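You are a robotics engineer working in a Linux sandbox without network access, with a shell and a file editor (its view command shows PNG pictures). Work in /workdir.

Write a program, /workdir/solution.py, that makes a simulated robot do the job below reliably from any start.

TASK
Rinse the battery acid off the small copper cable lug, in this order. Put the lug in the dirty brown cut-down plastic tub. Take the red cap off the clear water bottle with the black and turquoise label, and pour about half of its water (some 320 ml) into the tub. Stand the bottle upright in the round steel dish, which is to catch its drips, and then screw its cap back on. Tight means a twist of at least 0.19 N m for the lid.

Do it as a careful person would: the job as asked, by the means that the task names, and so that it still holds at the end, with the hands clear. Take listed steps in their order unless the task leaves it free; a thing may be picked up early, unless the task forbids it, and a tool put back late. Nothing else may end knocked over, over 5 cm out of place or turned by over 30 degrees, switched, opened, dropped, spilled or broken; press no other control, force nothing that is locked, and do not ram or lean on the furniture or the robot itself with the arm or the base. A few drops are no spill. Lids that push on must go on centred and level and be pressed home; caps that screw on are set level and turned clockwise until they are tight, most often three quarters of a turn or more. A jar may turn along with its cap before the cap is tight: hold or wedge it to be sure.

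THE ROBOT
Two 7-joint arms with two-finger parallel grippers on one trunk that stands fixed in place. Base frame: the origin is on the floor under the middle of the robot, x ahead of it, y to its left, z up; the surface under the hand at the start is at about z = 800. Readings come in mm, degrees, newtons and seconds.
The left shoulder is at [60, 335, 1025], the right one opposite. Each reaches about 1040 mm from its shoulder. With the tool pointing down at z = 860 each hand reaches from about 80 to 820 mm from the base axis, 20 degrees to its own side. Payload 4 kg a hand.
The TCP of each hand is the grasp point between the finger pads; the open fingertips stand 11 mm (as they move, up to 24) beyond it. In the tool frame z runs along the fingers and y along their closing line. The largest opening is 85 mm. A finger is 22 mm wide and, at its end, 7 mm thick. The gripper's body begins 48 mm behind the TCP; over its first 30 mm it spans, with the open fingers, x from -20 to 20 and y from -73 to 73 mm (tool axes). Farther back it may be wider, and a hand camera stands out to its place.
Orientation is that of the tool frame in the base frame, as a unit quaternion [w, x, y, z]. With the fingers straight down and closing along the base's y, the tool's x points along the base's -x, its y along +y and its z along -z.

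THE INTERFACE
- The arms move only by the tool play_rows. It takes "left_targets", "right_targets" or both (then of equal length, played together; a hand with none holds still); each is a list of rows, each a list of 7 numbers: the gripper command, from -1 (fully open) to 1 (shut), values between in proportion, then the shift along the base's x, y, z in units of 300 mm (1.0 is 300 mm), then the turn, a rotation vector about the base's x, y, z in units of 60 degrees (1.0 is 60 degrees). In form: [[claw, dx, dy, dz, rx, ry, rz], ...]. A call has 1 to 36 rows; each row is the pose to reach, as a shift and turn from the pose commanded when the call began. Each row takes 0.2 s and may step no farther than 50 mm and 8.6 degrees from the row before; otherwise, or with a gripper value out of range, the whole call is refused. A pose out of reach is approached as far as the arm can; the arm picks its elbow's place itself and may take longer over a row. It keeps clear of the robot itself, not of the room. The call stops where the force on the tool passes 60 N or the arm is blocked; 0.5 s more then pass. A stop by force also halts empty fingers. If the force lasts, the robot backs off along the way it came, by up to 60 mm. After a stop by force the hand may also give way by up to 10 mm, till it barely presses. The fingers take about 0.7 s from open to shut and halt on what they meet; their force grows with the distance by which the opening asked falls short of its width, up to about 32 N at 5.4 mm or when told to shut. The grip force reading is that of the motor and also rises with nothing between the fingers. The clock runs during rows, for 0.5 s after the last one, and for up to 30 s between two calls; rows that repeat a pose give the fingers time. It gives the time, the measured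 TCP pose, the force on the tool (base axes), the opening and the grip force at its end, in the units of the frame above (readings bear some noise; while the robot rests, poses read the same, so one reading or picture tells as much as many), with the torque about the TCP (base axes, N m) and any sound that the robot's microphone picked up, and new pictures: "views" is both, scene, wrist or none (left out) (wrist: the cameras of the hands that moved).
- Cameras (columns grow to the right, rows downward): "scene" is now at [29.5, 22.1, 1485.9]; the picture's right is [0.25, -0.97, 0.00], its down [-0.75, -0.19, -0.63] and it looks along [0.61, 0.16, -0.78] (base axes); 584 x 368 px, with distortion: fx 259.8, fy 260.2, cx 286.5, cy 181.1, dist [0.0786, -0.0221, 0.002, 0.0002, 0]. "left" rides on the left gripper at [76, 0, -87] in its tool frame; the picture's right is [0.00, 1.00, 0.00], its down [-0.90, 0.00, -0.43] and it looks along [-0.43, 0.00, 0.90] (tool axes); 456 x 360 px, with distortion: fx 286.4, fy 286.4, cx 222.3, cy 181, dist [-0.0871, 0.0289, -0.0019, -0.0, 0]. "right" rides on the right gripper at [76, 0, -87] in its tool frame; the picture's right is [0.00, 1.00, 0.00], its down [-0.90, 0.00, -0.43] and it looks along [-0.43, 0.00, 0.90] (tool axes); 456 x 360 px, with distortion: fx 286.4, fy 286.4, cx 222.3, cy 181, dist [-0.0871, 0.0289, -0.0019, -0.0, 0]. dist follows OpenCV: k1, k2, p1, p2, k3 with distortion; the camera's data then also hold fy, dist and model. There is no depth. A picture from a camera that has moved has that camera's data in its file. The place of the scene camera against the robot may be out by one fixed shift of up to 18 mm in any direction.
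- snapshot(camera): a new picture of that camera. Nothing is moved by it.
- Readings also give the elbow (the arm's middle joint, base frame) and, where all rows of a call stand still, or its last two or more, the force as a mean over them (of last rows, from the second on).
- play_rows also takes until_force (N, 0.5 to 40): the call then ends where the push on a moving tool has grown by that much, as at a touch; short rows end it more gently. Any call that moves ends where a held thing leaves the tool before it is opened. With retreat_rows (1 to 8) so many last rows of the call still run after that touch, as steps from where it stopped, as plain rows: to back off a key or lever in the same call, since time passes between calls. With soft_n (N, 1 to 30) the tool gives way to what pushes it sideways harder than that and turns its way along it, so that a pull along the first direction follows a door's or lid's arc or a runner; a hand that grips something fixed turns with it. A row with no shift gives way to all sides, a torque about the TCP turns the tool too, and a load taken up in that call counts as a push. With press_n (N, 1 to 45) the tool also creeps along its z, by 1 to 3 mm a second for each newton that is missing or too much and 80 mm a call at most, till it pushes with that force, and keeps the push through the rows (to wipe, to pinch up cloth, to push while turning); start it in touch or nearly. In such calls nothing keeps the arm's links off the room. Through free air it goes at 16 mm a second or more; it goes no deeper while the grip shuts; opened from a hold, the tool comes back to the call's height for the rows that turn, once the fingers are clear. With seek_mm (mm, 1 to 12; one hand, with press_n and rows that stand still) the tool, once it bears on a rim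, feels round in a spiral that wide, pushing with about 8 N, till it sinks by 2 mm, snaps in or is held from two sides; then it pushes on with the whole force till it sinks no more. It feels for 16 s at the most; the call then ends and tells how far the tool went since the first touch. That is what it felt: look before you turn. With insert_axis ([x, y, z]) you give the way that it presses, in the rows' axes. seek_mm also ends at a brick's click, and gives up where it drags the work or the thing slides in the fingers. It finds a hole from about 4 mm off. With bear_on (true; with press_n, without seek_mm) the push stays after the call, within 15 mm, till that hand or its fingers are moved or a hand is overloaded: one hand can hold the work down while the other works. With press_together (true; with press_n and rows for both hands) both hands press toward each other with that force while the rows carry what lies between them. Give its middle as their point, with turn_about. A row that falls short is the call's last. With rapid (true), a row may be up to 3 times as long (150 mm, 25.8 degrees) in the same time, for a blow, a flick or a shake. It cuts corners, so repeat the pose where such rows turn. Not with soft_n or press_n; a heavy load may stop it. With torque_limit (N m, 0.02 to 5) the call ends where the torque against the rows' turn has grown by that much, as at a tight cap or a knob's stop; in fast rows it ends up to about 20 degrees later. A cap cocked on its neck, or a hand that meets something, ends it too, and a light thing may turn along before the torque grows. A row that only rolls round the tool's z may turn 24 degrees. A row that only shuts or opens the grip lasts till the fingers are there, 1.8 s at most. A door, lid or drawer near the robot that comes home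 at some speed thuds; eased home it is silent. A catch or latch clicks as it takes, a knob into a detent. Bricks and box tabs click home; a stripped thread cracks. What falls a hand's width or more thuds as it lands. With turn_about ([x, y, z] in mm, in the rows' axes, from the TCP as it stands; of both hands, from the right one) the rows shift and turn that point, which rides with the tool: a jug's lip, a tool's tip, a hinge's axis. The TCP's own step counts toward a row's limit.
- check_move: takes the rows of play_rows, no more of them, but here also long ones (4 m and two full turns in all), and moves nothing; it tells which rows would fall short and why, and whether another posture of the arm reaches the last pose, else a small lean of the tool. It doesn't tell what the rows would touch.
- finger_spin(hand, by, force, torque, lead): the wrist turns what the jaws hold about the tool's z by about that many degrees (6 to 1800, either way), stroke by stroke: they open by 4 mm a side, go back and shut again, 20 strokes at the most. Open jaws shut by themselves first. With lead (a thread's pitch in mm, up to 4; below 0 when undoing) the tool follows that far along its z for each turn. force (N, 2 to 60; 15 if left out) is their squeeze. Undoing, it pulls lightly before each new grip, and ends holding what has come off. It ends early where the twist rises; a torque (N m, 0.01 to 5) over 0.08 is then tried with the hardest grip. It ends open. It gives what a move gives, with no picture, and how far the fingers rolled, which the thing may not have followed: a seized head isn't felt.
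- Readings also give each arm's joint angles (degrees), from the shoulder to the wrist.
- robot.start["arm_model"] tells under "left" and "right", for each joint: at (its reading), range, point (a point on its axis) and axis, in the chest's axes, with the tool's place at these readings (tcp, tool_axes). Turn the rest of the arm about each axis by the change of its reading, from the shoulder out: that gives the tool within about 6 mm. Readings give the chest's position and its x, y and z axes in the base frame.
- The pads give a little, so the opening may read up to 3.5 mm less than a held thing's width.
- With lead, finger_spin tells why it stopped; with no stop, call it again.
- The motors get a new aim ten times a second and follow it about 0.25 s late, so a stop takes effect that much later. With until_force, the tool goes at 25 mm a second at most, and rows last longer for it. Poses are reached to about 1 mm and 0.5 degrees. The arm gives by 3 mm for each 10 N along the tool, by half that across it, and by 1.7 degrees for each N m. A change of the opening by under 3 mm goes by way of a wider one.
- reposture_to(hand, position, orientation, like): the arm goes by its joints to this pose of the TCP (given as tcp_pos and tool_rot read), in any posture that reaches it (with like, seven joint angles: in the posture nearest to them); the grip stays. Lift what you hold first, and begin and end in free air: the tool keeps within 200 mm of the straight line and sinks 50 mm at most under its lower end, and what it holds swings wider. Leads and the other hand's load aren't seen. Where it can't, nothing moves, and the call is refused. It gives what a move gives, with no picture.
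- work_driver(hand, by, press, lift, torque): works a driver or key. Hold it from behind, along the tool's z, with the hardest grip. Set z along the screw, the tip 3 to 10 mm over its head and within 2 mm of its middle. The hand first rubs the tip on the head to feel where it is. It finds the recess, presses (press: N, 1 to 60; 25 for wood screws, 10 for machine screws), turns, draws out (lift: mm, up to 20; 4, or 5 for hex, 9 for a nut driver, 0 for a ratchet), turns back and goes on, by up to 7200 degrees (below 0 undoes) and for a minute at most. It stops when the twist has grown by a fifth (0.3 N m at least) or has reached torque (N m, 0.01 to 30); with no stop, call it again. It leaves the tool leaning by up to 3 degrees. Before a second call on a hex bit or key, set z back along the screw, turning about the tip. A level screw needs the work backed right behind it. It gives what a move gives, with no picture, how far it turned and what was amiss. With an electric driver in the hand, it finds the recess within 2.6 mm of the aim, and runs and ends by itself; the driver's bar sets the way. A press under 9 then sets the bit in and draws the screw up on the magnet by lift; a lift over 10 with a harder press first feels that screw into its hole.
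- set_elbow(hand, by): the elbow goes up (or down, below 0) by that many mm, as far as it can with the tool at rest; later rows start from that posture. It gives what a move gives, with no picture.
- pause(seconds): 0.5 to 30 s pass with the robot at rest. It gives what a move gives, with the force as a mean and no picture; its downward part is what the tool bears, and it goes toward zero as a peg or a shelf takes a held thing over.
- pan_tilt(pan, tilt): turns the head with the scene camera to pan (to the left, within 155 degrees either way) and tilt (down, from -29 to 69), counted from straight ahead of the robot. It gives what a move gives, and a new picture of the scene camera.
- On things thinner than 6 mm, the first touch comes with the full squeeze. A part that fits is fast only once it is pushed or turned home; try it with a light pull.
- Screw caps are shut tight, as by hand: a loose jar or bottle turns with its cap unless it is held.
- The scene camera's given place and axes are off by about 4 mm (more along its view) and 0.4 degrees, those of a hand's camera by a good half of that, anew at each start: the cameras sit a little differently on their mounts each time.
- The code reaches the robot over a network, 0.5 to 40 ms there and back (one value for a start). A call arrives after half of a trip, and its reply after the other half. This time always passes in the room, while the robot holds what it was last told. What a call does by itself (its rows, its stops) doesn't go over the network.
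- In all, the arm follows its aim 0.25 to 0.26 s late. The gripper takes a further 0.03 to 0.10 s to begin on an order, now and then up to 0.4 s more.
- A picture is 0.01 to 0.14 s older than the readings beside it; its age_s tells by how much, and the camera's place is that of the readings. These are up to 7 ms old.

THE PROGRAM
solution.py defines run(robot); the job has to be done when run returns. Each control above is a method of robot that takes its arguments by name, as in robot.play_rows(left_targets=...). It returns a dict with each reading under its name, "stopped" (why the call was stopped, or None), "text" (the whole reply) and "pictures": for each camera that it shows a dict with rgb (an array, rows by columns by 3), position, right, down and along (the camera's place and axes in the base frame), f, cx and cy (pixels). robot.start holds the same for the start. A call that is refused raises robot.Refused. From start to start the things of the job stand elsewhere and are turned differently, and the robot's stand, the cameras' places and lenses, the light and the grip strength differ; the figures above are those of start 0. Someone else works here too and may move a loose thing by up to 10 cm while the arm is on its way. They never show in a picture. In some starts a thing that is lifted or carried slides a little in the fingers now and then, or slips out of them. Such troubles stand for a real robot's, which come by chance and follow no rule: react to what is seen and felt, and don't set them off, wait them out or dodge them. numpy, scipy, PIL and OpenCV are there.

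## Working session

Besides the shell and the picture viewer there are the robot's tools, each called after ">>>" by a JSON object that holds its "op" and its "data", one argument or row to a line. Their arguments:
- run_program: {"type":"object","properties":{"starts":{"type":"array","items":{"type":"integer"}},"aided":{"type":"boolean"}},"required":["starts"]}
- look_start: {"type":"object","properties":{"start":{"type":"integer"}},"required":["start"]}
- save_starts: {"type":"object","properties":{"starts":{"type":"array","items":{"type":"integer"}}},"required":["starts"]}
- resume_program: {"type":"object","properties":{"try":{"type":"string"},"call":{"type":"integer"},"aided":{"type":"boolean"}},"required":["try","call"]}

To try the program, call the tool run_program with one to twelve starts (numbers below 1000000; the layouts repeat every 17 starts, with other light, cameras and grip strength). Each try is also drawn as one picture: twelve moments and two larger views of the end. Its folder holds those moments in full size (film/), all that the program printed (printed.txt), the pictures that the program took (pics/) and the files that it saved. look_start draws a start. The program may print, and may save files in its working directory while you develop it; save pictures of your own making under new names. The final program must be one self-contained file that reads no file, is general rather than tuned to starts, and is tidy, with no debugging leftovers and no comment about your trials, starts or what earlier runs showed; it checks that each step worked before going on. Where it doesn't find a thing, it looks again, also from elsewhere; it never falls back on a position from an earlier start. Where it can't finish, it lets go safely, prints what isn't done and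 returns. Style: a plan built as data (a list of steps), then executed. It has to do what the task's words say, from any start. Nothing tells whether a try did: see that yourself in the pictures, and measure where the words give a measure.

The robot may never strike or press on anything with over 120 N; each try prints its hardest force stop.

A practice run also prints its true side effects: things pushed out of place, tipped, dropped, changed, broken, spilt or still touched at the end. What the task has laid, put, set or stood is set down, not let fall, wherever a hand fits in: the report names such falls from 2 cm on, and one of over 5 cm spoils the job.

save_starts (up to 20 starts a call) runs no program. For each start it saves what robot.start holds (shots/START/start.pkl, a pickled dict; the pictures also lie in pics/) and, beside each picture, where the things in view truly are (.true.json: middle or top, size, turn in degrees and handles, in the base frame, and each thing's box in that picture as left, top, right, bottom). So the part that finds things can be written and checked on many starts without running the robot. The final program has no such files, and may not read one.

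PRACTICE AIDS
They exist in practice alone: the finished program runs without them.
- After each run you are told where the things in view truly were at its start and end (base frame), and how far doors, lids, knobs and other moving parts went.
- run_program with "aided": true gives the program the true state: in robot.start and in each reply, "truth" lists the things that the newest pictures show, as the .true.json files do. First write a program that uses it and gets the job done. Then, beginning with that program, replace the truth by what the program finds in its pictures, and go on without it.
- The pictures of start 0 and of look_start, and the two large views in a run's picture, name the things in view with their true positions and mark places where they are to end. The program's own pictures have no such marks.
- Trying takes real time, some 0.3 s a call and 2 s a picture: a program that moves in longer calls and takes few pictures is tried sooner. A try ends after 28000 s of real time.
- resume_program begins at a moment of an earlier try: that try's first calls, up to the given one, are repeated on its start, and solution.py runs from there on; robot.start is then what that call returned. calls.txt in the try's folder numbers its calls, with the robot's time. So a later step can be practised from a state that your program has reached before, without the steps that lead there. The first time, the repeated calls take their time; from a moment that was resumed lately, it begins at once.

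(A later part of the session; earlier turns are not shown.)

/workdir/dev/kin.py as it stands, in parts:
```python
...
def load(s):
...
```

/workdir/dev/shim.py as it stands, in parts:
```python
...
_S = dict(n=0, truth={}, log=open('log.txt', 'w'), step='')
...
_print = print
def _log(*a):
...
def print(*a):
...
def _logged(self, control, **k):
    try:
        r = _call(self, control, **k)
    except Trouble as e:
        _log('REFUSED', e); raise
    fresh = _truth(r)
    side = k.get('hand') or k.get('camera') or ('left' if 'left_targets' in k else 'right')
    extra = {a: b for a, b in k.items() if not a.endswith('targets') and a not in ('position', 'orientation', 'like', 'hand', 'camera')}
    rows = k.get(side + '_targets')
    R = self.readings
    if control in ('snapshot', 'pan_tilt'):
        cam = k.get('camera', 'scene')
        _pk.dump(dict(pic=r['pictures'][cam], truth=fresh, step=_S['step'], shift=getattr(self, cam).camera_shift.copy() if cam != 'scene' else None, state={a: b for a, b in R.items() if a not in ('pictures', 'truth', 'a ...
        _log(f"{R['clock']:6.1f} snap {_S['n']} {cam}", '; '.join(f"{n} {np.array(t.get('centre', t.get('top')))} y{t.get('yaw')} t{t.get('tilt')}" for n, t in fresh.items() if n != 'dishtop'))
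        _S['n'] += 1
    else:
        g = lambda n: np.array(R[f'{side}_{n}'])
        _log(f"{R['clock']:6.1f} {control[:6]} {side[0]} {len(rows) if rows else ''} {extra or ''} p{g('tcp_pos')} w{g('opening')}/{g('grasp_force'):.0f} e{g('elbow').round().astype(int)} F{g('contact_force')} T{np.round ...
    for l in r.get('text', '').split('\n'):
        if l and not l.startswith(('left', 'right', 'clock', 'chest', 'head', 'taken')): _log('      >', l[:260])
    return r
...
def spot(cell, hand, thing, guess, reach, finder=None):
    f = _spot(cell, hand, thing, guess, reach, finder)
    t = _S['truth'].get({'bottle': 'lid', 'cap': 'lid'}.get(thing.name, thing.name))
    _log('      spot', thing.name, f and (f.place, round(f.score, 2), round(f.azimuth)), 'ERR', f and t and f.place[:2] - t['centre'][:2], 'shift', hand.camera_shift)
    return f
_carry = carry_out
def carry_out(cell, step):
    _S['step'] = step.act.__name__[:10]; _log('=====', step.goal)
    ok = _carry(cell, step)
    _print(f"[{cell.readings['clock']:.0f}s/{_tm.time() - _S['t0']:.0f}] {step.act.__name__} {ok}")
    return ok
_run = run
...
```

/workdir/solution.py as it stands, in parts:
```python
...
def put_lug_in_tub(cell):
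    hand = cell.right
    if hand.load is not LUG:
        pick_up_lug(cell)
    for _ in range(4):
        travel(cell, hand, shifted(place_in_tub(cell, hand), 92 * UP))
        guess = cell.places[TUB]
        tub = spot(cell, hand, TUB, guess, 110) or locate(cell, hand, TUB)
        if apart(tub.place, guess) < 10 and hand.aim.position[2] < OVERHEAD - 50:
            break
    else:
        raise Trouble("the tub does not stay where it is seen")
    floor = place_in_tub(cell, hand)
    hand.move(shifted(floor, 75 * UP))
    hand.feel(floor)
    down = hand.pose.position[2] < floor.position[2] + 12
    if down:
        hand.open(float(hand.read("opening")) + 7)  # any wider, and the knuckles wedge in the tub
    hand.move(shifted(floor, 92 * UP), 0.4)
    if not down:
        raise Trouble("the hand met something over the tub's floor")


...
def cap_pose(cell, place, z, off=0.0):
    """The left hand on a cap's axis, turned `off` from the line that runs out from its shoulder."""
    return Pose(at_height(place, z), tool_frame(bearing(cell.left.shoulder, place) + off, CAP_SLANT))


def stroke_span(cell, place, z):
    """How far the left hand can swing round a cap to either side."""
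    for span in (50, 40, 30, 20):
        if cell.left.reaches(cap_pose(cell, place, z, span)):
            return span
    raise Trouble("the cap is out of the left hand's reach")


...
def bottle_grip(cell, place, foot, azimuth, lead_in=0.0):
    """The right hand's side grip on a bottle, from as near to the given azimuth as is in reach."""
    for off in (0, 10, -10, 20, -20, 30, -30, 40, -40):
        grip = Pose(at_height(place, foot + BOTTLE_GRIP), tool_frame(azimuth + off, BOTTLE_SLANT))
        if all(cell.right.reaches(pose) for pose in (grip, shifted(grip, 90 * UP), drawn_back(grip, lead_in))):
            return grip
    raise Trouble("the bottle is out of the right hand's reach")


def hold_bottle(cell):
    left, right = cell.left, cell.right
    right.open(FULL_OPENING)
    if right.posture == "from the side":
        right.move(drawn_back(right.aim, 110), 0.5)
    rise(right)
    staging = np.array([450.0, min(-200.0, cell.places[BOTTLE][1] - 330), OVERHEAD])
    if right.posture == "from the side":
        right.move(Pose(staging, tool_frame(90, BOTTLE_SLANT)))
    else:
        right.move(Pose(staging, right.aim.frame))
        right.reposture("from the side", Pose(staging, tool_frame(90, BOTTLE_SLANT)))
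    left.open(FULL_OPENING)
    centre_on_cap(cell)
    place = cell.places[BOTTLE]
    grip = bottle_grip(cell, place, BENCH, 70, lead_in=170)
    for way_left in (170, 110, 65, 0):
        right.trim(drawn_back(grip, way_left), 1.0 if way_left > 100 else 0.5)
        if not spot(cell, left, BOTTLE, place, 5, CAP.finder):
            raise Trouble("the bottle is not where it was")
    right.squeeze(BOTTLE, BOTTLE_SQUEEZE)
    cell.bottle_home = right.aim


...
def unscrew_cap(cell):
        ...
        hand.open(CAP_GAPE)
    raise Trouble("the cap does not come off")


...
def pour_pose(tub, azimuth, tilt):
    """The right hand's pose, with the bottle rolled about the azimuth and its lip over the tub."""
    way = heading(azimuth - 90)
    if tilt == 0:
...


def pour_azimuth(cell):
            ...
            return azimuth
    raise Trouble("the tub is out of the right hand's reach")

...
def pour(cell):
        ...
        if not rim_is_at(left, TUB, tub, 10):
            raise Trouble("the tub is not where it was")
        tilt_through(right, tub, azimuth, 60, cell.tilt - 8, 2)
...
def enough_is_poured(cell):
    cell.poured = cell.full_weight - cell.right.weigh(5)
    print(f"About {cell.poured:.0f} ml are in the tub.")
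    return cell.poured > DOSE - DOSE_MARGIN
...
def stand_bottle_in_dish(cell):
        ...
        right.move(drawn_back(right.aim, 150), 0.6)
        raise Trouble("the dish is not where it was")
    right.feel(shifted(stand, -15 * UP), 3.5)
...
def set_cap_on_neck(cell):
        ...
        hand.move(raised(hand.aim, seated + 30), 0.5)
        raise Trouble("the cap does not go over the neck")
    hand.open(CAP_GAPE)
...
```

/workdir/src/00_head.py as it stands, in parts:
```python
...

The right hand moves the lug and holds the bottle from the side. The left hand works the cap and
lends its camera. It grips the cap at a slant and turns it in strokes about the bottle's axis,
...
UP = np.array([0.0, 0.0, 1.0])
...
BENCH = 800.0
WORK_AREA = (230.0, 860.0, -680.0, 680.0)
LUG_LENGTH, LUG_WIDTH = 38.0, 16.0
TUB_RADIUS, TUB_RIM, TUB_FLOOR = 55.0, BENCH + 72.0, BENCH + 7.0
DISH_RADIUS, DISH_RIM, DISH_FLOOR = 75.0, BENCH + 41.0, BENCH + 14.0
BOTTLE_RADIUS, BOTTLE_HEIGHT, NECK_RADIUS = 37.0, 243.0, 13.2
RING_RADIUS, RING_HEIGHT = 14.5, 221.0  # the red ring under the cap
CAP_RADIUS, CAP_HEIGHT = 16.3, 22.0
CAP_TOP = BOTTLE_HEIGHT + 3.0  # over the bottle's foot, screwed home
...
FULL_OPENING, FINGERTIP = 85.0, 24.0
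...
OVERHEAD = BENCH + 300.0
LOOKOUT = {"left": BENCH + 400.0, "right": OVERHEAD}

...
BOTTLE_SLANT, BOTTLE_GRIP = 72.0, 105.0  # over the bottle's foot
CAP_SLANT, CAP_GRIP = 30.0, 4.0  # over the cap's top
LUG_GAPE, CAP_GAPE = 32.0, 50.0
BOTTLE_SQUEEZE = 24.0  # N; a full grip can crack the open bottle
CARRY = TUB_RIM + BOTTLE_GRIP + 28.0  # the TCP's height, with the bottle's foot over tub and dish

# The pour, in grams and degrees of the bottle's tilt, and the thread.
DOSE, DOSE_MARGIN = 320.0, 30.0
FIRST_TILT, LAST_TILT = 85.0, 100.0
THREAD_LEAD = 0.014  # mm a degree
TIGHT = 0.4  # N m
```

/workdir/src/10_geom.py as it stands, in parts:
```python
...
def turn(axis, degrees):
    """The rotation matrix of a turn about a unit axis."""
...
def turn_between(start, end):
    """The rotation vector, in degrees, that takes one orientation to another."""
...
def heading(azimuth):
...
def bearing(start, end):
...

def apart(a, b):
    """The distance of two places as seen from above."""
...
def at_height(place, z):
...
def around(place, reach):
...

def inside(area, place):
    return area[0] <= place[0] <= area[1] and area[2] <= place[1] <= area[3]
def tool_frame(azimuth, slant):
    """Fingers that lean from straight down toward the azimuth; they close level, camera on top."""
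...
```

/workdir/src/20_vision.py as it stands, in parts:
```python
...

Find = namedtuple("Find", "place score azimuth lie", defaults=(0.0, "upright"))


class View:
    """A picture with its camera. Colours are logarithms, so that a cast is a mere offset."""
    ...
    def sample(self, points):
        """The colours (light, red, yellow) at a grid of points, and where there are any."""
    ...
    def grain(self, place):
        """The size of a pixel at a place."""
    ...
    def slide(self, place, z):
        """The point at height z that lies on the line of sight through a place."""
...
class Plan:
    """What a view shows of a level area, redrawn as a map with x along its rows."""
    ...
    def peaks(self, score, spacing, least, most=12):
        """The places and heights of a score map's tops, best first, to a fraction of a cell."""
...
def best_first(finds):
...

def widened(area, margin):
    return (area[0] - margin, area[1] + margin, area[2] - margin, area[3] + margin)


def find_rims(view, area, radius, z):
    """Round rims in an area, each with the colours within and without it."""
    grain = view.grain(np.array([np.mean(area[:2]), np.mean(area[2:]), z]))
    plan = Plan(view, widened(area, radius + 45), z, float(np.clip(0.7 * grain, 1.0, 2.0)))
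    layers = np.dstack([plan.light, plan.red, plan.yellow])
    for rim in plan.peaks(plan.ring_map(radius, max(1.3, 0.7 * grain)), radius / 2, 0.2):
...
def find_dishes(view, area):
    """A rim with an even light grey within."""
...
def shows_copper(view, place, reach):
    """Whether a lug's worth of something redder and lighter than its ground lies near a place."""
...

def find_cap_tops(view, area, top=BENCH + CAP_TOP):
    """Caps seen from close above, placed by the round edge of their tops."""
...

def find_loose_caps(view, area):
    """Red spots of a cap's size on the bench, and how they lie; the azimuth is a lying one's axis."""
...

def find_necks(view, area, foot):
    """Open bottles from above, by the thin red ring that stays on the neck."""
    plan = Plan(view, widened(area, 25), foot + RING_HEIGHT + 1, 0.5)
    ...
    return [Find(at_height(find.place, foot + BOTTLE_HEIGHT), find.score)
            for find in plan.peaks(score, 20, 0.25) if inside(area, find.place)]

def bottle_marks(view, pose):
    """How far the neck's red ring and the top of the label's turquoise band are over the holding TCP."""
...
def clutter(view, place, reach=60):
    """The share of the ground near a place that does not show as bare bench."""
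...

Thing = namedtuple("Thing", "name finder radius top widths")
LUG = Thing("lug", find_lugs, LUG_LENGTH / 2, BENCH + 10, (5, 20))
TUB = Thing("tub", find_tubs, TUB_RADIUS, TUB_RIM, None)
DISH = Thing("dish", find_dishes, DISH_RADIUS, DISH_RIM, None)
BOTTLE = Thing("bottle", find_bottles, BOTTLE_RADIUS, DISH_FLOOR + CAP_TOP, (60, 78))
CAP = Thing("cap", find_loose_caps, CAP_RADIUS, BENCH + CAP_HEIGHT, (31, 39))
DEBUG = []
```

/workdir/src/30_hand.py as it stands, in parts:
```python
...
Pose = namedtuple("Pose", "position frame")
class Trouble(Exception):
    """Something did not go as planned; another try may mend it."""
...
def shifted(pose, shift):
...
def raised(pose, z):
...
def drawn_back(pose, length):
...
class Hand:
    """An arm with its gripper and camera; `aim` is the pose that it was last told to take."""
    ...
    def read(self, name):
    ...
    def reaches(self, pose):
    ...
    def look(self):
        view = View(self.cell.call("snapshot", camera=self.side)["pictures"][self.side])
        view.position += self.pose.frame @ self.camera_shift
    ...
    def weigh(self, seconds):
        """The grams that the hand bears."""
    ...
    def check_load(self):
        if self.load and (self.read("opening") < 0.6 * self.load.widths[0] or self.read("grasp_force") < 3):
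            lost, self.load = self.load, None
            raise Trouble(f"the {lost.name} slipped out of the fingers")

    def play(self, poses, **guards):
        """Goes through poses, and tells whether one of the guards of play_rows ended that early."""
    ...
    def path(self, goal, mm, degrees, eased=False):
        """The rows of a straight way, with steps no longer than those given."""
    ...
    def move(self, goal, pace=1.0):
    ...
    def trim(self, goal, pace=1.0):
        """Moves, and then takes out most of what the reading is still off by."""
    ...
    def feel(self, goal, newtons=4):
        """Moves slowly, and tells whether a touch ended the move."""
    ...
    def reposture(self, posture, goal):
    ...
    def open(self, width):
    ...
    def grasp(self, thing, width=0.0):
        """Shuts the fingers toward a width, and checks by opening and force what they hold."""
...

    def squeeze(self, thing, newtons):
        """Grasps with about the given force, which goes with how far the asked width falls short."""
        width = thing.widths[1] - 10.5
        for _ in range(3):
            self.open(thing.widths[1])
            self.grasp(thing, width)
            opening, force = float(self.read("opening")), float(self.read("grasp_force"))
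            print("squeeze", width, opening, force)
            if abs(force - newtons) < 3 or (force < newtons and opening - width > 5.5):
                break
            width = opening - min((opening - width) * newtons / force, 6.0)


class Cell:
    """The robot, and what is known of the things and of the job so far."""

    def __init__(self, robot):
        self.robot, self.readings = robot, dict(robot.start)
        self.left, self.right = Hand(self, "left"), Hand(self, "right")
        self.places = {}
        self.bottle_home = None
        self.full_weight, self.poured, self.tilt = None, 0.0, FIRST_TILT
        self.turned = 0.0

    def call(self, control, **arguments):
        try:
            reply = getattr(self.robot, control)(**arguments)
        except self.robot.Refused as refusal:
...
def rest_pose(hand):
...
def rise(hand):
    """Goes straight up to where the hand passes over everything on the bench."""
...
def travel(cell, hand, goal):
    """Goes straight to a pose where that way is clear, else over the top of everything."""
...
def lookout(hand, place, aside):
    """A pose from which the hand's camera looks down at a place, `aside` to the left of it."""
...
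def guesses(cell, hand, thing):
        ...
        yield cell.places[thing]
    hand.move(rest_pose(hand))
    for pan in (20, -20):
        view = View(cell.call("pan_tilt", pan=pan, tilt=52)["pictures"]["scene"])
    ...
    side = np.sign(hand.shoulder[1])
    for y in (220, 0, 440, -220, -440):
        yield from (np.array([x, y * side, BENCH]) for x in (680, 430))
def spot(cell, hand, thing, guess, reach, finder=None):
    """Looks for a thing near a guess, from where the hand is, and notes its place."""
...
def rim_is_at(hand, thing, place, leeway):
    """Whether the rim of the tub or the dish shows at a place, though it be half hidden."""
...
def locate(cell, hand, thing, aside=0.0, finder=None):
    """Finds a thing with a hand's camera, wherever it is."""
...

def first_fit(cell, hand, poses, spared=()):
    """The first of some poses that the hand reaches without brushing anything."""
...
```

```bash
cd /workdir && cp -r src dev/src_v1 && python3 - <<'EOF'
p='src/20_vision.py'; s=open(p).read()
s=s.replace("plan.peaks(score, 20, 0.25) if","plan.peaks(score, 20, 0.33) if")
i=s.index('def find_loose_caps'); j=s.index('def find_necks')
s=s[:i]+'''def is_hollow(view, place):
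    """Whether a cap on the bench shows a dark wall within its bright rim."""
    middle = at_height(view.slide(place, BENCH + CAP_HEIGHT / 2), BENCH + CAP_HEIGHT)
    rings = np.array([[middle + radius * heading(a) for a in range(0, 360, 10)] for radius in np.arange(16.5, 8, -0.5)])
    light, red, yellow = np.moveaxis(view.sample(rings)[0], -1, 0)
    glow = light + (2 * red + yellow) / 3
    dip = np.percentile(np.max(np.maximum.accumulate(glow) - glow, axis=0), 70)
    DEBUG.append(round(float(dip), 2))
    return dip > 0.55


def find_loose_caps(view, area):
    """Red spots of a cap's size on the bench, and how they lie; the azimuth is a lying one's axis."""
    z = BENCH + 14
    plan = Plan(view, widened(area, 50), z, min(0.6 * view.grain(middle_of(area, z)), 1.5))
    if not plan.shown.any():
        return []
    red = ndimage.gaussian_filter(plan.red + np.minimum(plan.yellow, 0), 1.0)
    red = plan.shown * (red - np.median(red[plan.shown]))
    blobs, _ = ndimage.label(ndimage.binary_fill_holes(red > 0.27))
    sizes = np.bincount(blobs.ravel()) * plan.step ** 2
    found = []
    for number in np.flatnonzero((sizes > 600) & (sizes < 4000)):
        cloud = plan.points[blobs == number]
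        place = cloud.mean(0)
        slope = apart(place, view.position) / (view.position[2] - z)
        expected = np.pi * CAP_RADIUS ** 2 + 2 * CAP_RADIUS * CAP_HEIGHT * slope + 60 + 130 * view.grain(place)
        spreads, directions = np.linalg.eigh(np.cov(cloud[:, :2].T))
        oblong = np.sqrt(spreads[1] / spreads[0])
        score = (min(np.percentile(red[blobs == number], 80), 0.8)
                 - abs(np.log(sizes[number] / expected)) - max(oblong - 1.5 - 0.3 * slope, 0))
        if score > 0.35 and inside(area, place):
            DEBUG.append((round(sizes[number] / expected, 2), round(oblong, 2)))
            lie = ON_ITS_SIDE if oblong > 1.24 else UPSIDE_DOWN if is_hollow(view, place) else UPRIGHT
            found.append(Find(place, score, bearing((0, 0), directions[:, 0]), lie))
    return best_first(found)


'''+s[j:]
s=s.replace('''Find = namedtuple("Find", "place score azimuth lie", defaults=(0.0, "upright"))
''','''UPRIGHT, ON_ITS_SIDE, UPSIDE_DOWN = "upright", "on its side", "upside down"
Find = namedtuple("Find", "place score azimuth lie", defaults=(0.0, UPRIGHT))
''')
s=s.replace("view.grain(np.array([np.mean(area[:2]), np.mean(area[2:]), z]))","view.grain(middle_of(area, z))")
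s=s.replace('''def widened(area, margin):
    return (area[0] - margin, area[1] + margin, area[2] - margin, area[3] + margin)


''','')
s=s.replace('def find_cap_tops(view, area, top=BENCH + CAP_TOP):','def find_cap_tops(view, area, top):')
s=s.replace('BOTTLE = Thing("bottle", find_bottles, BOTTLE_RADIUS, DISH','BOTTLE = Thing("bottle", find_bottles, BOTTLE_RADIUS + 12, DISH')
s=s.replace('''Thing = namedtuple("Thing", "name finder radius top widths")''','''# How a thing is found, the room that the hands leave it, and the openings at which it is held.
Thing = namedtuple("Thing", "name finder radius top widths")''')
open(p,'w').write(s)

p='src/10_geom.py'; s=open(p).read()
s=s.replace('''def inside(area''','''def widened(area, margin):
    return (area[0] - margin, area[1] + margin, area[2] - margin, area[3] + margin)


def middle_of(area, z):
    return np.array([np.mean(area[:2]), np.mean(area[2:]), z])


def inside(area''')
s=s.replace('''def apart(a, b):''','''def askew(azimuth, other):
    """The least turn, within 90 degrees, that lays a line of one azimuth along another."""
    return (other - azimuth + 90) % 180 - 90


def apart(a, b):''')
open(p,'w').write(s)

p='src/00_head.py'; s=open(p).read()
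s=s.replace('BENCH + 400.0, "right"','BENCH + 410.0, "right"')
s=s.replace('''BOTTLE_SQUEEZE = 24.0  # N; a full grip can crack the open bottle
CARRY = TUB_RIM + BOTTLE_GRIP + 28.0  # the TCP's height, with the bottle's foot over tub and dish
''','''BOTTLE_SQUEEZE = 28.0  # N; a full grip can crack the open bottle
MOST_SLIDE = 20.0  # of the bottle in the fingers; beyond it, the bottle is stood and gripped anew
CARRY = TUB_RIM + BOTTLE_GRIP + 40.0  # the TCP's height, with the bottle's foot over tub and dish
TIP_AZIMUTH, TIP_SLANT = 70.0, -30.0  # of the grip that gives a fallen cap a quarter turn
''')
s=s.replace('WORK_AREA = (230.0, 860.0, -680.0, 680.0)','WORK_AREA = (230.0, 860.0, -680.0, 760.0)')
open(p,'w').write(s)

p='src/30_hand.py'; s=open(p).read()
s=s.replace('''            lost, self.load = self.load, None
''','''            lost, self.load = self.load, None
            self.cell.places[lost] = self.pose.position
            self.cell.slipped.add(lost)
''')
i=s.index('    def squeeze'); j=s.index('    def call(self')
s=s[:i]+'''    def squeeze(self, thing, newtons):
        """Grasps with about the given force, which grows as the asked width falls short of the thing's."""
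        width = thing.widths[1] - 10.5
        self.open(thing.widths[1])
        for _ in range(3):
            self.grasp(thing, width)
            lacking = newtons - float(self.read("grasp_force"))
            if lacking < 4:
                break
            width -= max(3.2, lacking / 3.3)


class Cell:
    """The robot, and what is known of the things and of the job so far."""

    def __init__(self, robot):
        self.robot, self.readings = robot, dict(robot.start)
        self.left, self.right = Hand(self, "left"), Hand(self, "right")
        self.places, self.slipped = {}, set()  # of the things at rest; things that got away
        self.bare_places, self.cap_place = [], None  # where the cap may lie; where it was laid
        self.ground, self.capped = BENCH, True  # what the bottle stands on; whether the cap is on it
        self.home = None  # the grip at which the bottle was lifted
        self.band, self.slide = None, 0.0  # the label's height in a fresh grip; how far it has sunk
        self.full_weight, self.tilt = None, FIRST_TILT
        self.turned = 0.0

'''+s[j:]
s=s.replace("for y in (220, 0, 440, -220, -440):","for y in (220, 0, 440, -220, 660, -440):")
s=s.replace("    hand.move(rest_pose(hand))\n    for pan in (20, -20):","    hand.move(rest_pose(hand))\n    for pan in (25, -20):")
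s=s.replace('''def first_fit(''','''def close_in(cell, hand, thing, find, hover):
    """Brings the hand to the pose `hover(find)` close over a thing, till that is seen to stay put."""
    for _ in range(4):
        travel(cell, hand, hover(find))
        guess, find = find.place, spot(cell, hand, thing, find.place, 110)
        if find and apart(find.place, guess) < 10:
            return find
        find = find or locate(cell, hand, thing)
    raise Trouble(f"the {thing.name} does not stay where it is seen")


def first_fit(''')
open(p,'w').write(s)
EOF
cat > src/40_steps.py <<'EOF'


# ---------------------------------------------------------------------------------- the survey

def survey(cell):
    view = View(cell.robot.start["pictures"]["scene"])
    for thing in (LUG, TUB, BOTTLE, DISH):
        for find in thing.finder(view, WORK_AREA)[:1]:
            cell.places.setdefault(thing, find.place)
    for hand in (cell.left, cell.right):
        if hand.posture is None:
            hand.reposture("from above", raised(rest_pose(hand), LOOKOUT["left"]))
    for hand, things in ((cell.left, (BOTTLE, DISH)), (cell.right, (LUG, TUB))):
        for thing in things:
            if thing not in cell.places:
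                locate(cell, hand, thing, finder=bottle_finder(cell) if thing is BOTTLE else None)
                hand.move(rest_pose(hand))
    view = cell.left.look()
    cell.bare_places = sorted((np.array([x, y, BENCH]) for y in range(400, 641, 40) for x in (510, 480, 540)),
                              key=lambda place: max(clutter(view, place), 0.03))


def all_are_found(cell):
    return all(thing in cell.places for thing in (LUG, TUB, BOTTLE, DISH))


# ------------------------------------------------------------------------------------- the lug

def fingertips_at(place, azimuth, slant):
    frame = tool_frame(azimuth, slant)
    return Pose(place - FINGERTIP * frame[:, 2] + 11 * abs(np.sin(np.radians(slant))) * UP, frame)


def lug_grip(cell, lug):
    """Fingertips on the bench astride the lug's barrel, as upright as reach and neighbours allow."""
    hand = cell.right
    ahead = bearing(hand.shoulder, lug.place)
    off = askew(ahead, lug.azimuth)
    azimuths = [ahead + off] + [ahead + off - 180 * np.sign(off)] * bool(abs(off) > 40)
    barrel = at_height(lug.place + 7 * heading(lug.azimuth), BENCH)
    return first_fit(cell, hand, [fingertips_at(barrel, azimuth + more, slant)
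                                  for slant in (0, 15, -15, 30) for more in (0, 20, -20) for azimuth in azimuths])


def pick_up_lug(cell):
    hand = cell.right
    rise(hand)
    hand.open(LUG_GAPE)
    locate(cell, hand, TUB)
    lug = close_in(cell, hand, LUG, locate(cell, hand, LUG), lambda lug: shifted(lug_grip(cell, lug), 58 * UP))
    grip = lug_grip(cell, lug)
    travel(cell, hand, shifted(grip, 20 * UP))
    hand.feel(shifted(grip, -3 * UP), 3)
    hand.grasp(LUG)
    hand.move(shifted(hand.aim, 98 * UP), 0.5)


def over_tub(cell, rise_by):
    """The right hand with its fingertips so far over the middle of the tub's floor."""
    tub = at_height(cell.places[TUB], TUB_FLOOR)
    ahead = bearing(cell.right.shoulder, tub)
    poses = [fingertips_at(tub, ahead + off, slant) for slant in (0, 15) for off in (0, -30, 30, -60, 60, -90, 90)]
    return shifted(first_fit(cell, cell.right, poses, spared=[TUB]), rise_by * UP)


def put_lug_in_tub(cell):
    hand = cell.right
    if hand.load is not LUG:
        if LUG in cell.slipped and lug_is_in_tub(cell):
            return
        pick_up_lug(cell)
    close_in(cell, hand, TUB, Find(cell.places[TUB], 0), lambda _: over_tub(cell, 92))
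    hand.move(over_tub(cell, 75))
    hand.feel(over_tub(cell, 0))
    down = hand.pose.position[2] < over_tub(cell, 12).position[2]
    if down:
        hand.open(float(hand.read("opening")) + 7)  # any wider, and the knuckles wedge in the tub
    hand.move(over_tub(cell, 92), 0.4)
    if not down:
        raise Trouble("the hand met something over the tub's floor")


def lug_is_in_tub(cell):
    hand = cell.right
    hand.move(raised(hand.aim, max(hand.aim.position[2], TUB_RIM + 90)))
    hand.open(LUG_GAPE)
    tub = close_in(cell, hand, TUB, Find(cell.places[TUB], 0), lambda _: over_tub(cell, 132))
    return shows_copper(hand.look(), at_height(tub.place, TUB_FLOOR + 4), TUB_RADIUS - 8)


# --------------------------------------------------------------------------- holding the bottle

def bottle_finder(cell):
    """What shows of the standing bottle from above: its cap, or else its neck."""
    if cell.capped:
        return lambda view, area: find_cap_tops(view, area, cell.ground + CAP_TOP)
    return lambda view, area: find_necks(view, area, cell.ground)


def cap_pose(cell, place, z, off=0.0):
    """The left hand on a cap's axis, turned `off` from the line that runs out from its shoulder."""
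    return Pose(at_height(place, z), tool_frame(bearing(cell.left.shoulder, place) + off, CAP_SLANT))


def stroke_span(cell, place, z):
    """How far the left hand can swing round a cap to either side."""
    for span in (50, 40, 30, 20):
        if cell.left.reaches(cap_pose(cell, place, z, span)):
            return span
    raise Trouble("the cap is out of the left hand's reach")


def centre_on_bottle(cell):
    """Looks at the bottle's top from two sides, which gives its place and the error of the camera's own."""
    hand, finder, z = cell.left, bottle_finder(cell), cell.ground + CAP_TOP + 64
    place, frames, seen = locate(cell, hand, BOTTLE, finder=finder).place, [], []
    span = stroke_span(cell, place, z)
    for off in (span, -span):
        hand.move(cap_pose(cell, place, z, off))
        if not spot(cell, hand, BOTTLE, place, 25, finder):
            raise Trouble("the bottle is not where it was")
        frames.append(hand.pose.frame)
        seen.append(cell.places[BOTTLE])
    shift = np.linalg.lstsq((frames[0] - frames[1])[:2], (seen[1] - seen[0])[:2], rcond=0.1)[0]
    if np.linalg.norm(hand.camera_shift + shift) > 10:
        raise Trouble("the bottle is not where it was")
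    hand.camera_shift += shift
    cell.places[BOTTLE] = seen[1] + frames[1] @ shift


def bottle_grip(cell, place, ground, azimuth, lead_in):
    """The right hand's side grip on a bottle, from as near to the given azimuth as is in reach."""
    for off in (0, 10, -10, 20, -20, 30, -30, 40, -40):
        grip = Pose(at_height(place, ground + BOTTLE_GRIP), tool_frame(azimuth + off, BOTTLE_SLANT))
        if all(cell.right.reaches(pose) for pose in (grip, raised(grip, CARRY), drawn_back(grip, lead_in))):
            return grip
    raise Trouble("the bottle is out of the right hand's reach")


def withdraw_right(cell):
    """Lets go of the standing bottle and waits well to the right of it, ready for a side grip."""
    hand, bottle = cell.right, cell.places[BOTTLE]
    hand.open(FULL_OPENING)
    if hand.posture == "from the side":
        hand.move(drawn_back(hand.aim, max(115 - apart(hand.aim.position, bottle), 0)), 0.4)
    rise(hand)
    waiting = Pose(np.array([450.0, min(-280.0, bottle[1] - 330), OVERHEAD]), tool_frame(90, BOTTLE_SLANT))
    if hand.posture == "from the side":
        hand.move(waiting)
    else:
        hand.move(Pose(waiting.position, hand.aim.frame))
        hand.reposture("from the side", waiting)


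def grip_bottle(cell):
    hand = cell.right
    hand.squeeze(BOTTLE, BOTTLE_SQUEEZE)
    cell.band, cell.slide = bottle_marks(hand.look(), hand.pose)[1], 0.0


def hold_bottle(cell):
    left, right = cell.left, cell.right
    withdraw_right(cell)
    rise(left)
    left.open(FULL_OPENING)
    centre_on_bottle(cell)
    place = cell.places[BOTTLE]
    grip = bottle_grip(cell, place, cell.ground, 70, lead_in=170)
    for way_left in (170, 110, 65, 0):
        right.trim(drawn_back(grip, way_left), 1.0 if way_left > 100 else 0.5)
        if not spot(cell, left, BOTTLE, place, 5, bottle_finder(cell)):
            raise Trouble("the bottle is not where it was")
    grip_bottle(cell)
    if not spot(cell, left, BOTTLE, right.pose.position, 8, bottle_finder(cell)):
        right.open(FULL_OPENING)
        raise Trouble("the bottle does not stand in the middle of the grip")


def bottle_is_held(cell):
    return cell.right.load is BOTTLE


# ------------------------------------------------------------------------- carrying the bottle

def gauge_slide(cell):
    """Reads off the holding hand's camera how far the bottle has sunk in the fingers."""
    ring, band = bottle_marks(cell.right.look(), cell.right.pose)
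    if ring is not None:
        cell.slide = RING_HEIGHT - BOTTLE_GRIP - ring
    elif band is not None and cell.band is not None:
        cell.slide = max(cell.band - band, 0.0)


def carry_bottle(cell, goal):
    """Takes the upright bottle to over a pose, high enough to pass the tub and the dish."""
    hand = cell.right
    for pose in (hand.aim, goal):
        hand.move(raised(pose, CARRY + cell.slide), 0.6)
    gauge_slide(cell)


def stand_bottle(cell, grip):
    """Lowers the bottle till the ground bears it, and takes it anew at the given grip."""
    hand = cell.right
    hand.move(shifted(grip, (45 + cell.slide) * UP), 0.5)
    touched = hand.feel(shifted(grip, -15 * UP), 3.5)
    gauge_slide(cell)
    if not touched or hand.pose.position[2] - cell.slide > grip.position[2] + 16:
        hand.move(raised(grip, CARRY + cell.slide), 0.5)
        raise Trouble("the bottle's foot did not come down where it should")
    hand.open(FULL_OPENING)
    cell.places[BOTTLE], cell.ground = grip.position, grip.position[2] - BOTTLE_GRIP
    hand.trim(grip, 0.5)
    grip_bottle(cell)


def bottle_is_in_the_air(cell):
    return bottle_is_held(cell) and BOTTLE not in cell.places


def put_bottle_back(cell):
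    if bottle_is_in_the_air(cell):
        carry_bottle(cell, cell.home)
        stand_bottle(cell, cell.home)


def lift_bottle(cell):
    left, right = cell.left, cell.right
    left.move(raised(left.aim, LOOKOUT["left"]))
    left.move(rest_pose(left))
    put_bottle_back(cell)
    cell.home = raised(right.aim, cell.ground + BOTTLE_GRIP)
    del cell.places[BOTTLE]
    right.move(shifted(right.aim, 25 * UP), 0.2)
    right.move(raised(right.aim, CARRY), 0.4)


def bottle_hangs_well(cell):
    if not bottle_is_in_the_air(cell):
        return False
    gauge_slide(cell)
    return cell.slide < MOST_SLIDE


# ------------------------------------------------------------------------------- taking the cap

def unscrew_cap(cell):
    hand, place, z = cell.left, cell.places[BOTTLE], cell.ground + CAP_TOP + CAP_GRIP
    span = stroke_span(cell, place, z)
    hand.open(CAP_GAPE)
    hand.move(cap_pose(cell, place, z + 25, -span))
    for turned in range(0, 900, 2 * span):
        hand.trim(cap_pose(cell, place, z + THREAD_LEAD * min(turned, 300), -span))
        hand.grasp(CAP)
        end = cap_pose(cell, place, z + THREAD_LEAD * min(turned + 2 * span, 300), span)
        hand.play(hand.path(end, 4, 7))
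        if turned + 2 * span >= 280:
            try:
                if hand.feel(shifted(end, 22 * UP)):
                    hand.move(end)
                else:
                    hand.move(shifted(end, 45 * UP))
                    return
            except Trouble:
                if hand.load:
                    raise
                return
        hand.open(CAP_GAPE)
    raise Trouble("the cap does not come off")


def cap_is_off(cell):
    hand, place = cell.left, cell.places[BOTTLE]
    if hand.load is not CAP:
        hand.open(CAP_GAPE)
        hand.move(cap_pose(cell, place, cell.ground + CAP_TOP + 64))
        if not find_necks(hand.look(), around(place, 10), cell.ground):
            return False
    cell.capped, cell.turned = False, 0.0
    return True


def bench_grips(cell, place):
    """The left hand's usual grip on a cap that stands on the bench, from all sides in turn."""
    return [cap_pose(cell, place, BENCH + CAP_HEIGHT + CAP_GRIP, off)
            for off in (-40, 40, -20, 20, 0, -65, 65, -90, 90, -115, 115)]


def free_places(cell):
    return [place for place in cell.bare_places if apart(place, cell.places.get(BOTTLE, (0, 0))) > 140]


def set_down(cell, hand, pose):
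    """Lowers what the hand holds to a pose on the bench by touch, lets go, and rises a little."""
    travel(cell, hand, shifted(pose, 45 * UP))
    hand.move(shifted(pose, 22 * UP), 0.5)
    hand.feel(shifted(pose, -6 * UP), 3)
    if hand.pose.position[2] > pose.position[2] + 19:
        hand.move(shifted(pose, 60 * UP), 0.5)
        raise Trouble("something is in the way on the bench")
    cell.places[hand.load] = pose.position
    hand.open(CAP_GAPE)
    hand.move(shifted(pose, 64 * UP), 0.6)


def set_cap_aside(cell):
    hand = cell.left
    pose = first_fit(cell, hand, [grip for place in free_places(cell) for grip in bench_grips(cell, place)[:5]])
    cell.cap_place = pose.position
    if hand.load is CAP:
        set_down(cell, hand, pose)
    rise(hand)


def left_hand_is_free(cell):
    return cell.left.load is None


# ------------------------------------------------------------------------------------ the pour

def pour_pose(cell, azimuth, tilt):
    """The right hand's pose, with the bottle rolled about the azimuth and its lip over the tub."""
    tub, way, frame = cell.places[TUB], heading(azimuth - 90), tool_frame(azimuth, BOTTLE_SLANT)
    if tilt == 0:
        return Pose(at_height(tub - 140 * way, CARRY + cell.slide), frame)
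    roll = turn(heading(azimuth), tilt)
    foot_below_lip = BOTTLE_HEIGHT * np.cos(np.radians(tilt)) + 23 * np.sin(np.radians(tilt))
    lip = at_height(tub - 12 * way, max(TUB_RIM + 40, BENCH + 50 + foot_below_lip))
    return Pose(lip - roll @ ((BOTTLE_HEIGHT - BOTTLE_GRIP - cell.slide) * UP + 13 * way), roll @ frame)


def pour_azimuth(cell):
    for azimuth in (70, 80, 60, 90, 50, 100, 110, 120, 130):
        if all(cell.right.reaches(pour_pose(cell, azimuth, tilt)) for tilt in (0, 60, 90)):
            return azimuth
    raise Trouble("the tub is out of the right hand's reach")


def tilt_through(cell, azimuth, start, end, step):
    tilts = np.linspace(start, end, int(np.ceil(abs(end - start) / step)) + 1)[1:]
    cell.right.play([pour_pose(cell, azimuth, tilt) for tilt in tilts])


def dose(cell, azimuth):
    """Tilts on by small steps, weighing the bottle after each, till enough has run out."""
    tilt_through(cell, azimuth, 60, cell.tilt - 8, 2)
    tilt_through(cell, azimuth, cell.tilt - 8, cell.tilt, 0.7)
    while cell.tilt < LAST_TILT:
        missing = DOSE - AFTERFLOW - (cell.full_weight - cell.right.weigh(2))
        if missing < 0:
            break
        step = float(np.clip(missing / 70, 0.3, 1.5))
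        tilt_through(cell, azimuth, cell.tilt, cell.tilt + step, 0.7)
        cell.tilt += step
    tilt_through(cell, azimuth, cell.tilt, 60, 3)


def pour(cell):
    left, right = cell.left, cell.right
    if cell.full_weight is None:
        cell.full_weight = right.weigh(5)
    if not is_enough(cell):
        carry_bottle(cell, pour_pose(cell, pour_azimuth(cell), 0))
        left.move(lookout(left, cell.places[TUB], 130))
        if not rim_is_at(left, TUB, cell.places[TUB], 6):
            locate(cell, left, TUB, aside=130)
        azimuth = pour_azimuth(cell)
        carry_bottle(cell, pour_pose(cell, azimuth, 0))
        try:
            right.move(pour_pose(cell, azimuth, 60), 0.6)
            gauge_slide(cell)
            right.move(pour_pose(cell, azimuth, 60), 0.4)
            if not rim_is_at(left, TUB, cell.places[TUB], 10):
                raise Trouble("the tub is not where it was")
            dose(cell, azimuth)
        finally:
            right.move(pour_pose(cell, azimuth, 0), 0.6)


def is_enough(cell):
    return cell.poured > DOSE - DOSE_MARGIN


def enough_is_poured(cell):
    cell.poured = cell.full_weight - cell.right.weigh(5)
    print(f"About {cell.poured:.0f} ml are in the tub.")
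    return is_enough(cell)


# ------------------------------------------------------------------------------------ the dish

def stand_bottle_in_dish(cell):
    left, right = cell.left, cell.right
    dish = locate(cell, left, DISH, aside=130).place
    grip = bottle_grip(cell, dish, DISH_FLOOR, bearing(right.shoulder, dish) + 20, lead_in=115)
    carry_bottle(cell, grip)
    try:
        if not rim_is_at(left, DISH, dish, 10):
            raise Trouble("the dish is not where it was")
        stand_bottle(cell, grip)
    except Trouble:
        if bottle_is_in_the_air(cell):
            carry_bottle(cell, drawn_back(grip, 150))
        raise


def bottle_is_in_dish(cell):
    return rim_is_at(cell.left, DISH, cell.places[BOTTLE], 20)


# ------------------------------------------------------------------------------ fetching the cap

def slanted_grip(place, centre_rise, azimuth, slant):
    """Fingers whose line runs through the middle of a cap on the bench, with their tips just clear of it."""
    frame = tool_frame(azimuth, slant)
    return drawn_back(Pose(at_height(place, BENCH + centre_rise), frame), (FINGERTIP + 1 - centre_rise) / -frame[2, 2])


def take_from_bench(cell, hand, grip):
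    travel(cell, hand, shifted(grip, 60 * UP))
    hand.trim(shifted(grip, 26 * UP), 0.5)
    hand.feel(grip, 3)
    hand.grasp(CAP)
    hand.move(shifted(hand.aim, 60 * UP), 0.5)


def shift_fallen_cap(cell, cap):
    """Brings a fallen cap to a free place, or gives it a quarter turn if it lies there already."""
    hand, lying = cell.left, cap.lie == ON_ITS_SIDE
    middle = CAP_RADIUS if lying else CAP_HEIGHT / 2
    tipping = [Pose(at_height(place, BENCH + FINGERTIP), tool_frame(TIP_AZIMUTH, TIP_SLANT + 90))
               for place in free_places(cell)]
    cell.cap_place = first_fit(cell, hand, tipping).position
    off = askew(TIP_AZIMUTH, cap.azimuth) * lying
    if cap.lie != UPRIGHT and apart(cap.place, cell.cap_place) < 40 and abs(off) < 20:
        quarter, grips = 90, [(TIP_AZIMUTH + off, TIP_SLANT)]
    else:
        ahead = bearing(hand.shoulder, cap.place)
        off = askew(ahead, cap.azimuth)
        offs = (off, off - 180 * np.sign(off)) if lying else (0, 30, -30, 60, -60, 90, -90, 120, -120)
        quarter, grips = 0, [(ahead + off, slant) for slant in (0, 15, 30) for off in offs]
    grip = first_fit(cell, hand, [slanted_grip(cap.place, middle, *grip) for grip in grips])
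    take_from_bench(cell, hand, grip)
    frame = tool_frame(TIP_AZIMUTH, np.degrees(np.arcsin(grip.frame[2, 0])) + quarter)
    depth = np.linalg.norm(at_height(cap.place, BENCH + middle) - grip.position)
    middle = CAP_RADIUS if lying != bool(quarter) else CAP_HEIGHT / 2
    set_down(cell, hand, drawn_back(Pose(at_height(cell.cap_place, BENCH + middle), frame), depth))


def pick_up_cap(cell):
    """Picks up the cap; if it has strayed or fallen over, that is first put right with the other arm away."""
    hand = cell.left
    if hand.load is CAP:
        set_cap_aside(cell)
    for _ in range(8):
        rise(hand)
        hand.open(CAP_GAPE)
        cap = locate(cell, hand, CAP)
        strayed = apart(cap.place, cell.cap_place) > 120
        if strayed:
            withdraw_right(cell)
        cap = close_in(cell, hand, CAP, cap,
                       lambda cap: shifted(first_fit(cell, hand, bench_grips(cell, cap.place)), 64 * UP))
        if strayed or cap.lie != UPRIGHT:
            withdraw_right(cell)
            shift_fallen_cap(cell, cap)
        elif not bottle_is_held(cell):
            hold_bottle(cell)
        else:
            take_from_bench(cell, hand, first_fit(cell, hand, bench_grips(cell, cap.place)))
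            return
    raise Trouble("the cap does not come to stand upright")


def cap_is_held(cell):
    return cell.left.load is CAP


# ---------------------------------------------------------------------------- closing the bottle

def set_cap_on_neck(cell):
    hand, seated = cell.left, cell.ground + CAP_TOP + THREAD_RISE + CAP_GRIP
    over = cap_pose(cell, cell.places[BOTTLE], seated + 32)
    beside = shifted(over, -38 * heading(bearing(hand.shoulder, over.position)))
    hand.move(raised(hand.aim, seated + 50))
    hand.move(shifted(beside, 18 * UP))
    hand.move(beside, 0.5)
    view, tcp = hand.look(), hand.pose.position
    necks = find_necks(view, around(over.position, 15), cell.ground)
    caps = find_cap_tops(view, around(tcp, 15), tcp[2] - CAP_GRIP)
    if necks and caps:
        cell.places[BOTTLE] = necks[0].place
        hand.trim(Pose(at_height(necks[0].place + tcp - caps[0].place, seated + 26), over.frame), 0.5)
        hand.feel(raised(hand.aim, seated - 8))
        if hand.pose.position[2] > seated + 6:
            hand.play([hand.aim] * 3, press_n=6, seek_mm=6, insert_axis=[0, 0, -1])
    if hand.pose.position[2] > seated + 6:
        hand.move(raised(hand.aim, seated + 40), 0.5)
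        set_cap_aside(cell)
        raise Trouble("the cap does not go over the neck")
    hand.open(CAP_GAPE)
    cell.capped = True


def cap_sits_on_neck(cell):
    top = cell.ground + CAP_TOP + THREAD_RISE
    cell.capped = cell.capped and any(
        spot(cell, cell.left, BOTTLE, cell.places[BOTTLE], 6, lambda view, area, find=find: find(view, area, top))
        for find in (find_cap_tops, find_caps))
    return cell.capped


def screw_cap_tight(cell):
    hand, place, z = cell.left, cell.places[BOTTLE], cell.ground + CAP_TOP + THREAD_RISE + CAP_GRIP
    span, snug = stroke_span(cell, place, z), False
    while not snug and cell.turned < 720:
        hand.open(CAP_GAPE)
        hand.trim(cap_pose(cell, place, z - min(THREAD_LEAD * cell.turned, THREAD_RISE), span))
        hand.grasp(CAP)
        start = hand.aim
        end = cap_pose(cell, place, z - min(THREAD_LEAD * (cell.turned + 2 * span), THREAD_RISE), -span)
        snug = hand.play(hand.path(end, 4, 6), torque_limit=0.25)
        cell.turned -= turn_between(start.frame, hand.pose.frame)[2]
    if not snug or cell.turned < 150:
        unscrew_cap(cell)
        cap_is_off(cell)
        set_cap_aside(cell)
        raise Trouble("the cap did not take the thread")
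    for _ in range(12):
        if hand.read("wrist_torque")[2] > TIGHT:
            break
        hand.move(Pose(hand.aim.position, turn(UP, -1.5) @ hand.aim.frame))


def cap_is_tight(cell):
    twist = cell.left.read("wrist_torque")[2]
    print(f"The cap took {cell.turned:.0f} degrees and a twist of {twist:.2f} N m.")
    return twist > 0.25


def clear_hands(cell):
    cell.left.open(CAP_GAPE + 10)
    rise(cell.left)
    withdraw_right(cell)
    cell.left.move(lookout(cell.left, cell.places[BOTTLE], 0))


def all_is_in_place(cell):
    view = cell.left.look()
    caps = find_cap_tops(view, around(cell.places[BOTTLE], 15), DISH_FLOOR + CAP_TOP)
    return bool(caps and find_dishes(view, around(caps[0].place, 30)))


# ---------------------------------------------------------------------------------- letting go

def free_left_hand(cell):
    if cell.left.load is CAP and not cell.capped:
        set_cap_aside(cell)
    cell.left.open(CAP_GAPE + 10)
    cell.left.move(raised(cell.left.aim, LOOKOUT["left"]))
    cell.left.move(rest_pose(cell.left))


def free_right_hand(cell):
    hand = cell.right
    if hand.load is LUG:
        set_down(cell, hand, lug_grip(cell, Find(cell.places[LUG], 0)))
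    put_bottle_back(cell)
    if hand.posture == "from the side":
        withdraw_right(cell)
    rise(hand)
EOF
cat > src/50_plan.py <<'EOF'


# ------------------------------------------------------------------------------------ the plan

# A step's `needs` are earlier steps; each is done again first if its check no longer holds.
Step = namedtuple("Step", "goal act check tries needs", defaults=((),))

PLAN = [
    Step("find the lug, the tub, the bottle and the dish", survey, all_are_found, 2),
    Step("put the lug in the tub", put_lug_in_tub, lug_is_in_tub, 6),
    Step("take hold of the bottle", hold_bottle, bottle_is_held, 4),
    Step("take the cap off", unscrew_cap, cap_is_off, 3, [hold_bottle]),
    Step("set the cap aside", set_cap_aside, left_hand_is_free, 3),
    Step("lift the bottle", lift_bottle, bottle_hangs_well, 6, [hold_bottle]),
    Step("pour half of the water into the tub", pour, enough_is_poured, 5, [lift_bottle]),
    Step("stand the bottle in the dish", stand_bottle_in_dish, bottle_is_in_dish, 4, [lift_bottle]),
    Step("pick up the cap", pick_up_cap, cap_is_held, 4),
    Step("set the cap on the neck", set_cap_on_neck, cap_sits_on_neck, 4, [pick_up_cap]),
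    Step("screw the cap tight", screw_cap_tight, cap_is_tight, 3, [set_cap_on_neck]),
    Step("take the hands away", clear_hands, all_is_in_place, 2),
]
STEP_OF = {step.act: step for step in PLAN}


def carry_out(cell, step):
    for _ in range(step.tries):
        try:
            if not all(STEP_OF[need].check(cell) or carry_out(cell, STEP_OF[need]) for need in step.needs):
                return False
            step.act(cell)
            if step.check(cell):
                return True
            print(f"Tried to {step.goal}, but the check failed.")
        except Trouble as trouble:
            print(f"Tried to {step.goal}, but {trouble}.")
    return False


def let_go(cell):
    """Sets down what the hands hold and takes them away, as far as that can be done safely."""
    for free_hand in (free_left_hand, free_right_hand):
        try:
            free_hand(cell)
        except Trouble as trouble:
            print(f"Tried to let go, but {trouble}.")


def run(robot):
    cell = Cell(robot)
    for done, step in enumerate(PLAN):
        if not carry_out(cell, step):
            let_go(cell)
            print("Not done: " + "; ".join(step.goal for step in PLAN[done:]) + ".")
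            return
    print("The job is done.")
EOF
python3 - <<'EOF'
p='/workdir/src/00_head.py'; s=open(p).read()
s=s.replace("DOSE, DOSE_MARGIN = 320.0, 30.0","DOSE, DOSE_MARGIN, AFTERFLOW = 320.0, 35.0, 22.0")
s=s.replace("THREAD_LEAD = 0.014  # mm a degree","THREAD_LEAD, THREAD_RISE = 0.014, 4.0  # mm a degree; mm from tight to loose")
open(p,'w').write(s)
p='/workdir/src/30_hand.py'; s=open(p).read()
s=s.replace("self.full_weight, self.tilt = None, FIRST_TILT","self.full_weight, self.poured, self.tilt = None, 0.0, FIRST_TILT")
open(p,'w').write(s)
p='/workdir/dev/shim.py'; s=open(p).read()
s=s.replace('''_carry = carry_out''','''_gauge = gauge_slide
def gauge_slide(cell):
    DEBUG.clear(); _gauge(cell); t = _S['truth'].get('bottle'); r = cell.right.pose
    true = t and 16 - (tool_frame(0, 72) @ r.frame.T @ (np.array(t['centre']) - r.position))[2]
    _log('      gauge', round(cell.slide, 1), 'true', true and round(true, 1), 'band0', cell.band, DEBUG)
_carry = carry_out''')
s=s.replace("(f.place, round(f.score, 2), round(f.azimuth))","(f.place, round(float(f.score), 2), round(f.azimuth), f.lie, DEBUG[-2:] if thing is CAP else '')")
s=s.replace("""_S['truth'].get({'bottle': 'lid', 'cap': 'lid'}.get(thing.name, thing.name))""","""_S['truth'].get({'cap': 'lid'}.get(thing.name, thing.name))""")
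s=s.replace("""    _print(f"[{cell.readings['clock']:.0f}s/{_tm.time() - _S['t0']:.0f}] {step.act.__name__} {ok}")
""","""    _log(f"[{cell.readings['clock']:.0f}s/{_tm.time() - _S['t0']:.0f}] {step.act.__name__} {ok}")
""")
open(p,'w').write(s)
EOF
./mk.sh dev && python3 dev/t_cap.py | cut -c1-150
cat > dev/t_clut.py <<'EOF'
exec(open('/workdir/dev/tv.py').read())
for f in ['/workdir/runs/013_start6/snap_002_left_.pkl','/workdir/runs/012_start6/snap_008_left_.pkl']+sorted(glob.glob('/workdir/runs/010_start[0-9]/snap_005_left*')):
    v=View(pickle.load(open(f,'rb'))['pic'])
    print(f[14:24], v.position.round(), [[round(100*clutter(v,np.array([x,y,800.]))) for y in (320,400,480,560,640)] for x in (510,640)])
EOF
python3 dev/t_clut.py
```

```text
ok
loose caps
013_start6/snap_000 90 [([-1.5, 1.6], 0.69, -76, 'on its side')] [((0.89), (1.41))]
013_start6/snap_001 90 [([-3.4, -1.2], 0.63, -71, 'on its side')] [((0.85), (1.41))]
013_start6/snap_002 90 [([2.4, 2.2], 0.71, -71, 'on its side')] [((0.92), (1.35))]
013_start6/snap_003 180 [([-0.6, 0.5], 0.68, -82, 'upside down')] [((1.12), (1.03)), 1.47]
013_start6/snap_004 180 [([-3.2, -0.3], 0.78, -54, 'upside down')] [((1.02), (1.09)), 1.27]
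013_start6/snap_005 180 [([2.5, 1.7], 0.67, 149, 'upright')] [((1.04), (1.07)), 0.37]
013_start6/snap_006 90 [([-1.6, 1.5], 0.68, -75, 'on its side')] [((0.89), (1.42))]
013_start6/snap_007 90 [([-3.5, -1.6], 0.64, -70, 'on its side')] [((0.85), (1.41))]
013_start6/snap_008 90 [([4.2, 4.6], 0.7, -71, 'on its side')] [((0.9), (1.35))]
013_start6/snap_009 0 [([-0.3, 0.6], 0.78, -74, 'upright')] [((1.02), (1.04)), 0.12]
013_start6/snap_010 0 [([-1.5, 0.2], 0.77, -55, 'upright')] [((1.0), (1.13)), 0.05]
013_start6/snap_011 0 [([2.2, 2.2], 0.75, -47, 'upright')] [((1.05), (1.05)), 0.03]
012_start6/snap_006 0 [([-1.2, 1.5], 0.78, -83, 'upright')] [((1.03), (1.03)), 0.16]
012_start6/snap_007 0 [([0.2, 2.0], 0.57, -69, 'upright')] [((1.03), (1.03)), 0.04]
012_start6/snap_008 0 [([2.9, 3.7], 0.63, 158, 'upright')] [((0.97), (1.14)), 0.05]
012_start6/snap_009 0 [([2.0, 3.4], 0.59, -176, 'upright')] [((0.98), (1.2)), 0.03]
012_start6/snap_010 0 [([2.3, 4.0], 0.67, 172, 'upright')] [((1.01), (1.23)), 0.08]
012_start6/snap_011 0 [([9.8, 22.2], 0.74, 141, 'on its side')] [((1.06), (1.55))]
010_start7/snap_013 180 [] []
010_start7/snap_014 180 [] []
010_start7/snap_015 180 [([-2.7, -2.6], 0.8, 139, 'on its side')] [((1.0), (1.27))]
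010_start7/snap_016 180 [([-2.8, -2.0], 0.8, 138, 'on its side')] [((1.0), (1.28))]
013_start6 [ 464.  494. 1315.] [[14, 16, 10, 11, 0], [10, 3, 1, 1, 0]]
012_start6 [ 367.  355. 1313.] [[16, 18, 2, 4, 0], [7, 3, 3, 1, 0]]
010_start1 [ 330.   90. 1315.] [[0, 0, 42, 98, 100], [14, 65, 100, 100, 100]]
010_start2 [ 427.  205. 1313.] [[0, 0, 0, 1, 71], [0, 0, 0, 29, 99]]
010_start3 [ 468.  248. 1314.] [[2, 0, 2, 0, 29], [0, 0, 0, 0, 50]]
010_start4 [ 434.  287. 1315.] [[23, 0, 0, 0, 0], [4, 0, 0, 0, 3]]
010_start5 [ 325.  320. 1314.] [[7, 0, 0, 0, 0], [0, 0, 0, 0, 0]]
010_start6 [ 381.  375. 1314.] [[31, 28, 0, 0, 0], [7, 2, 2, 1, 0]]
010_start7 [ 390.  406. 1314.] [[15, 43, 3, 0, 0], [9, 3, 2, 1, 0]]
```

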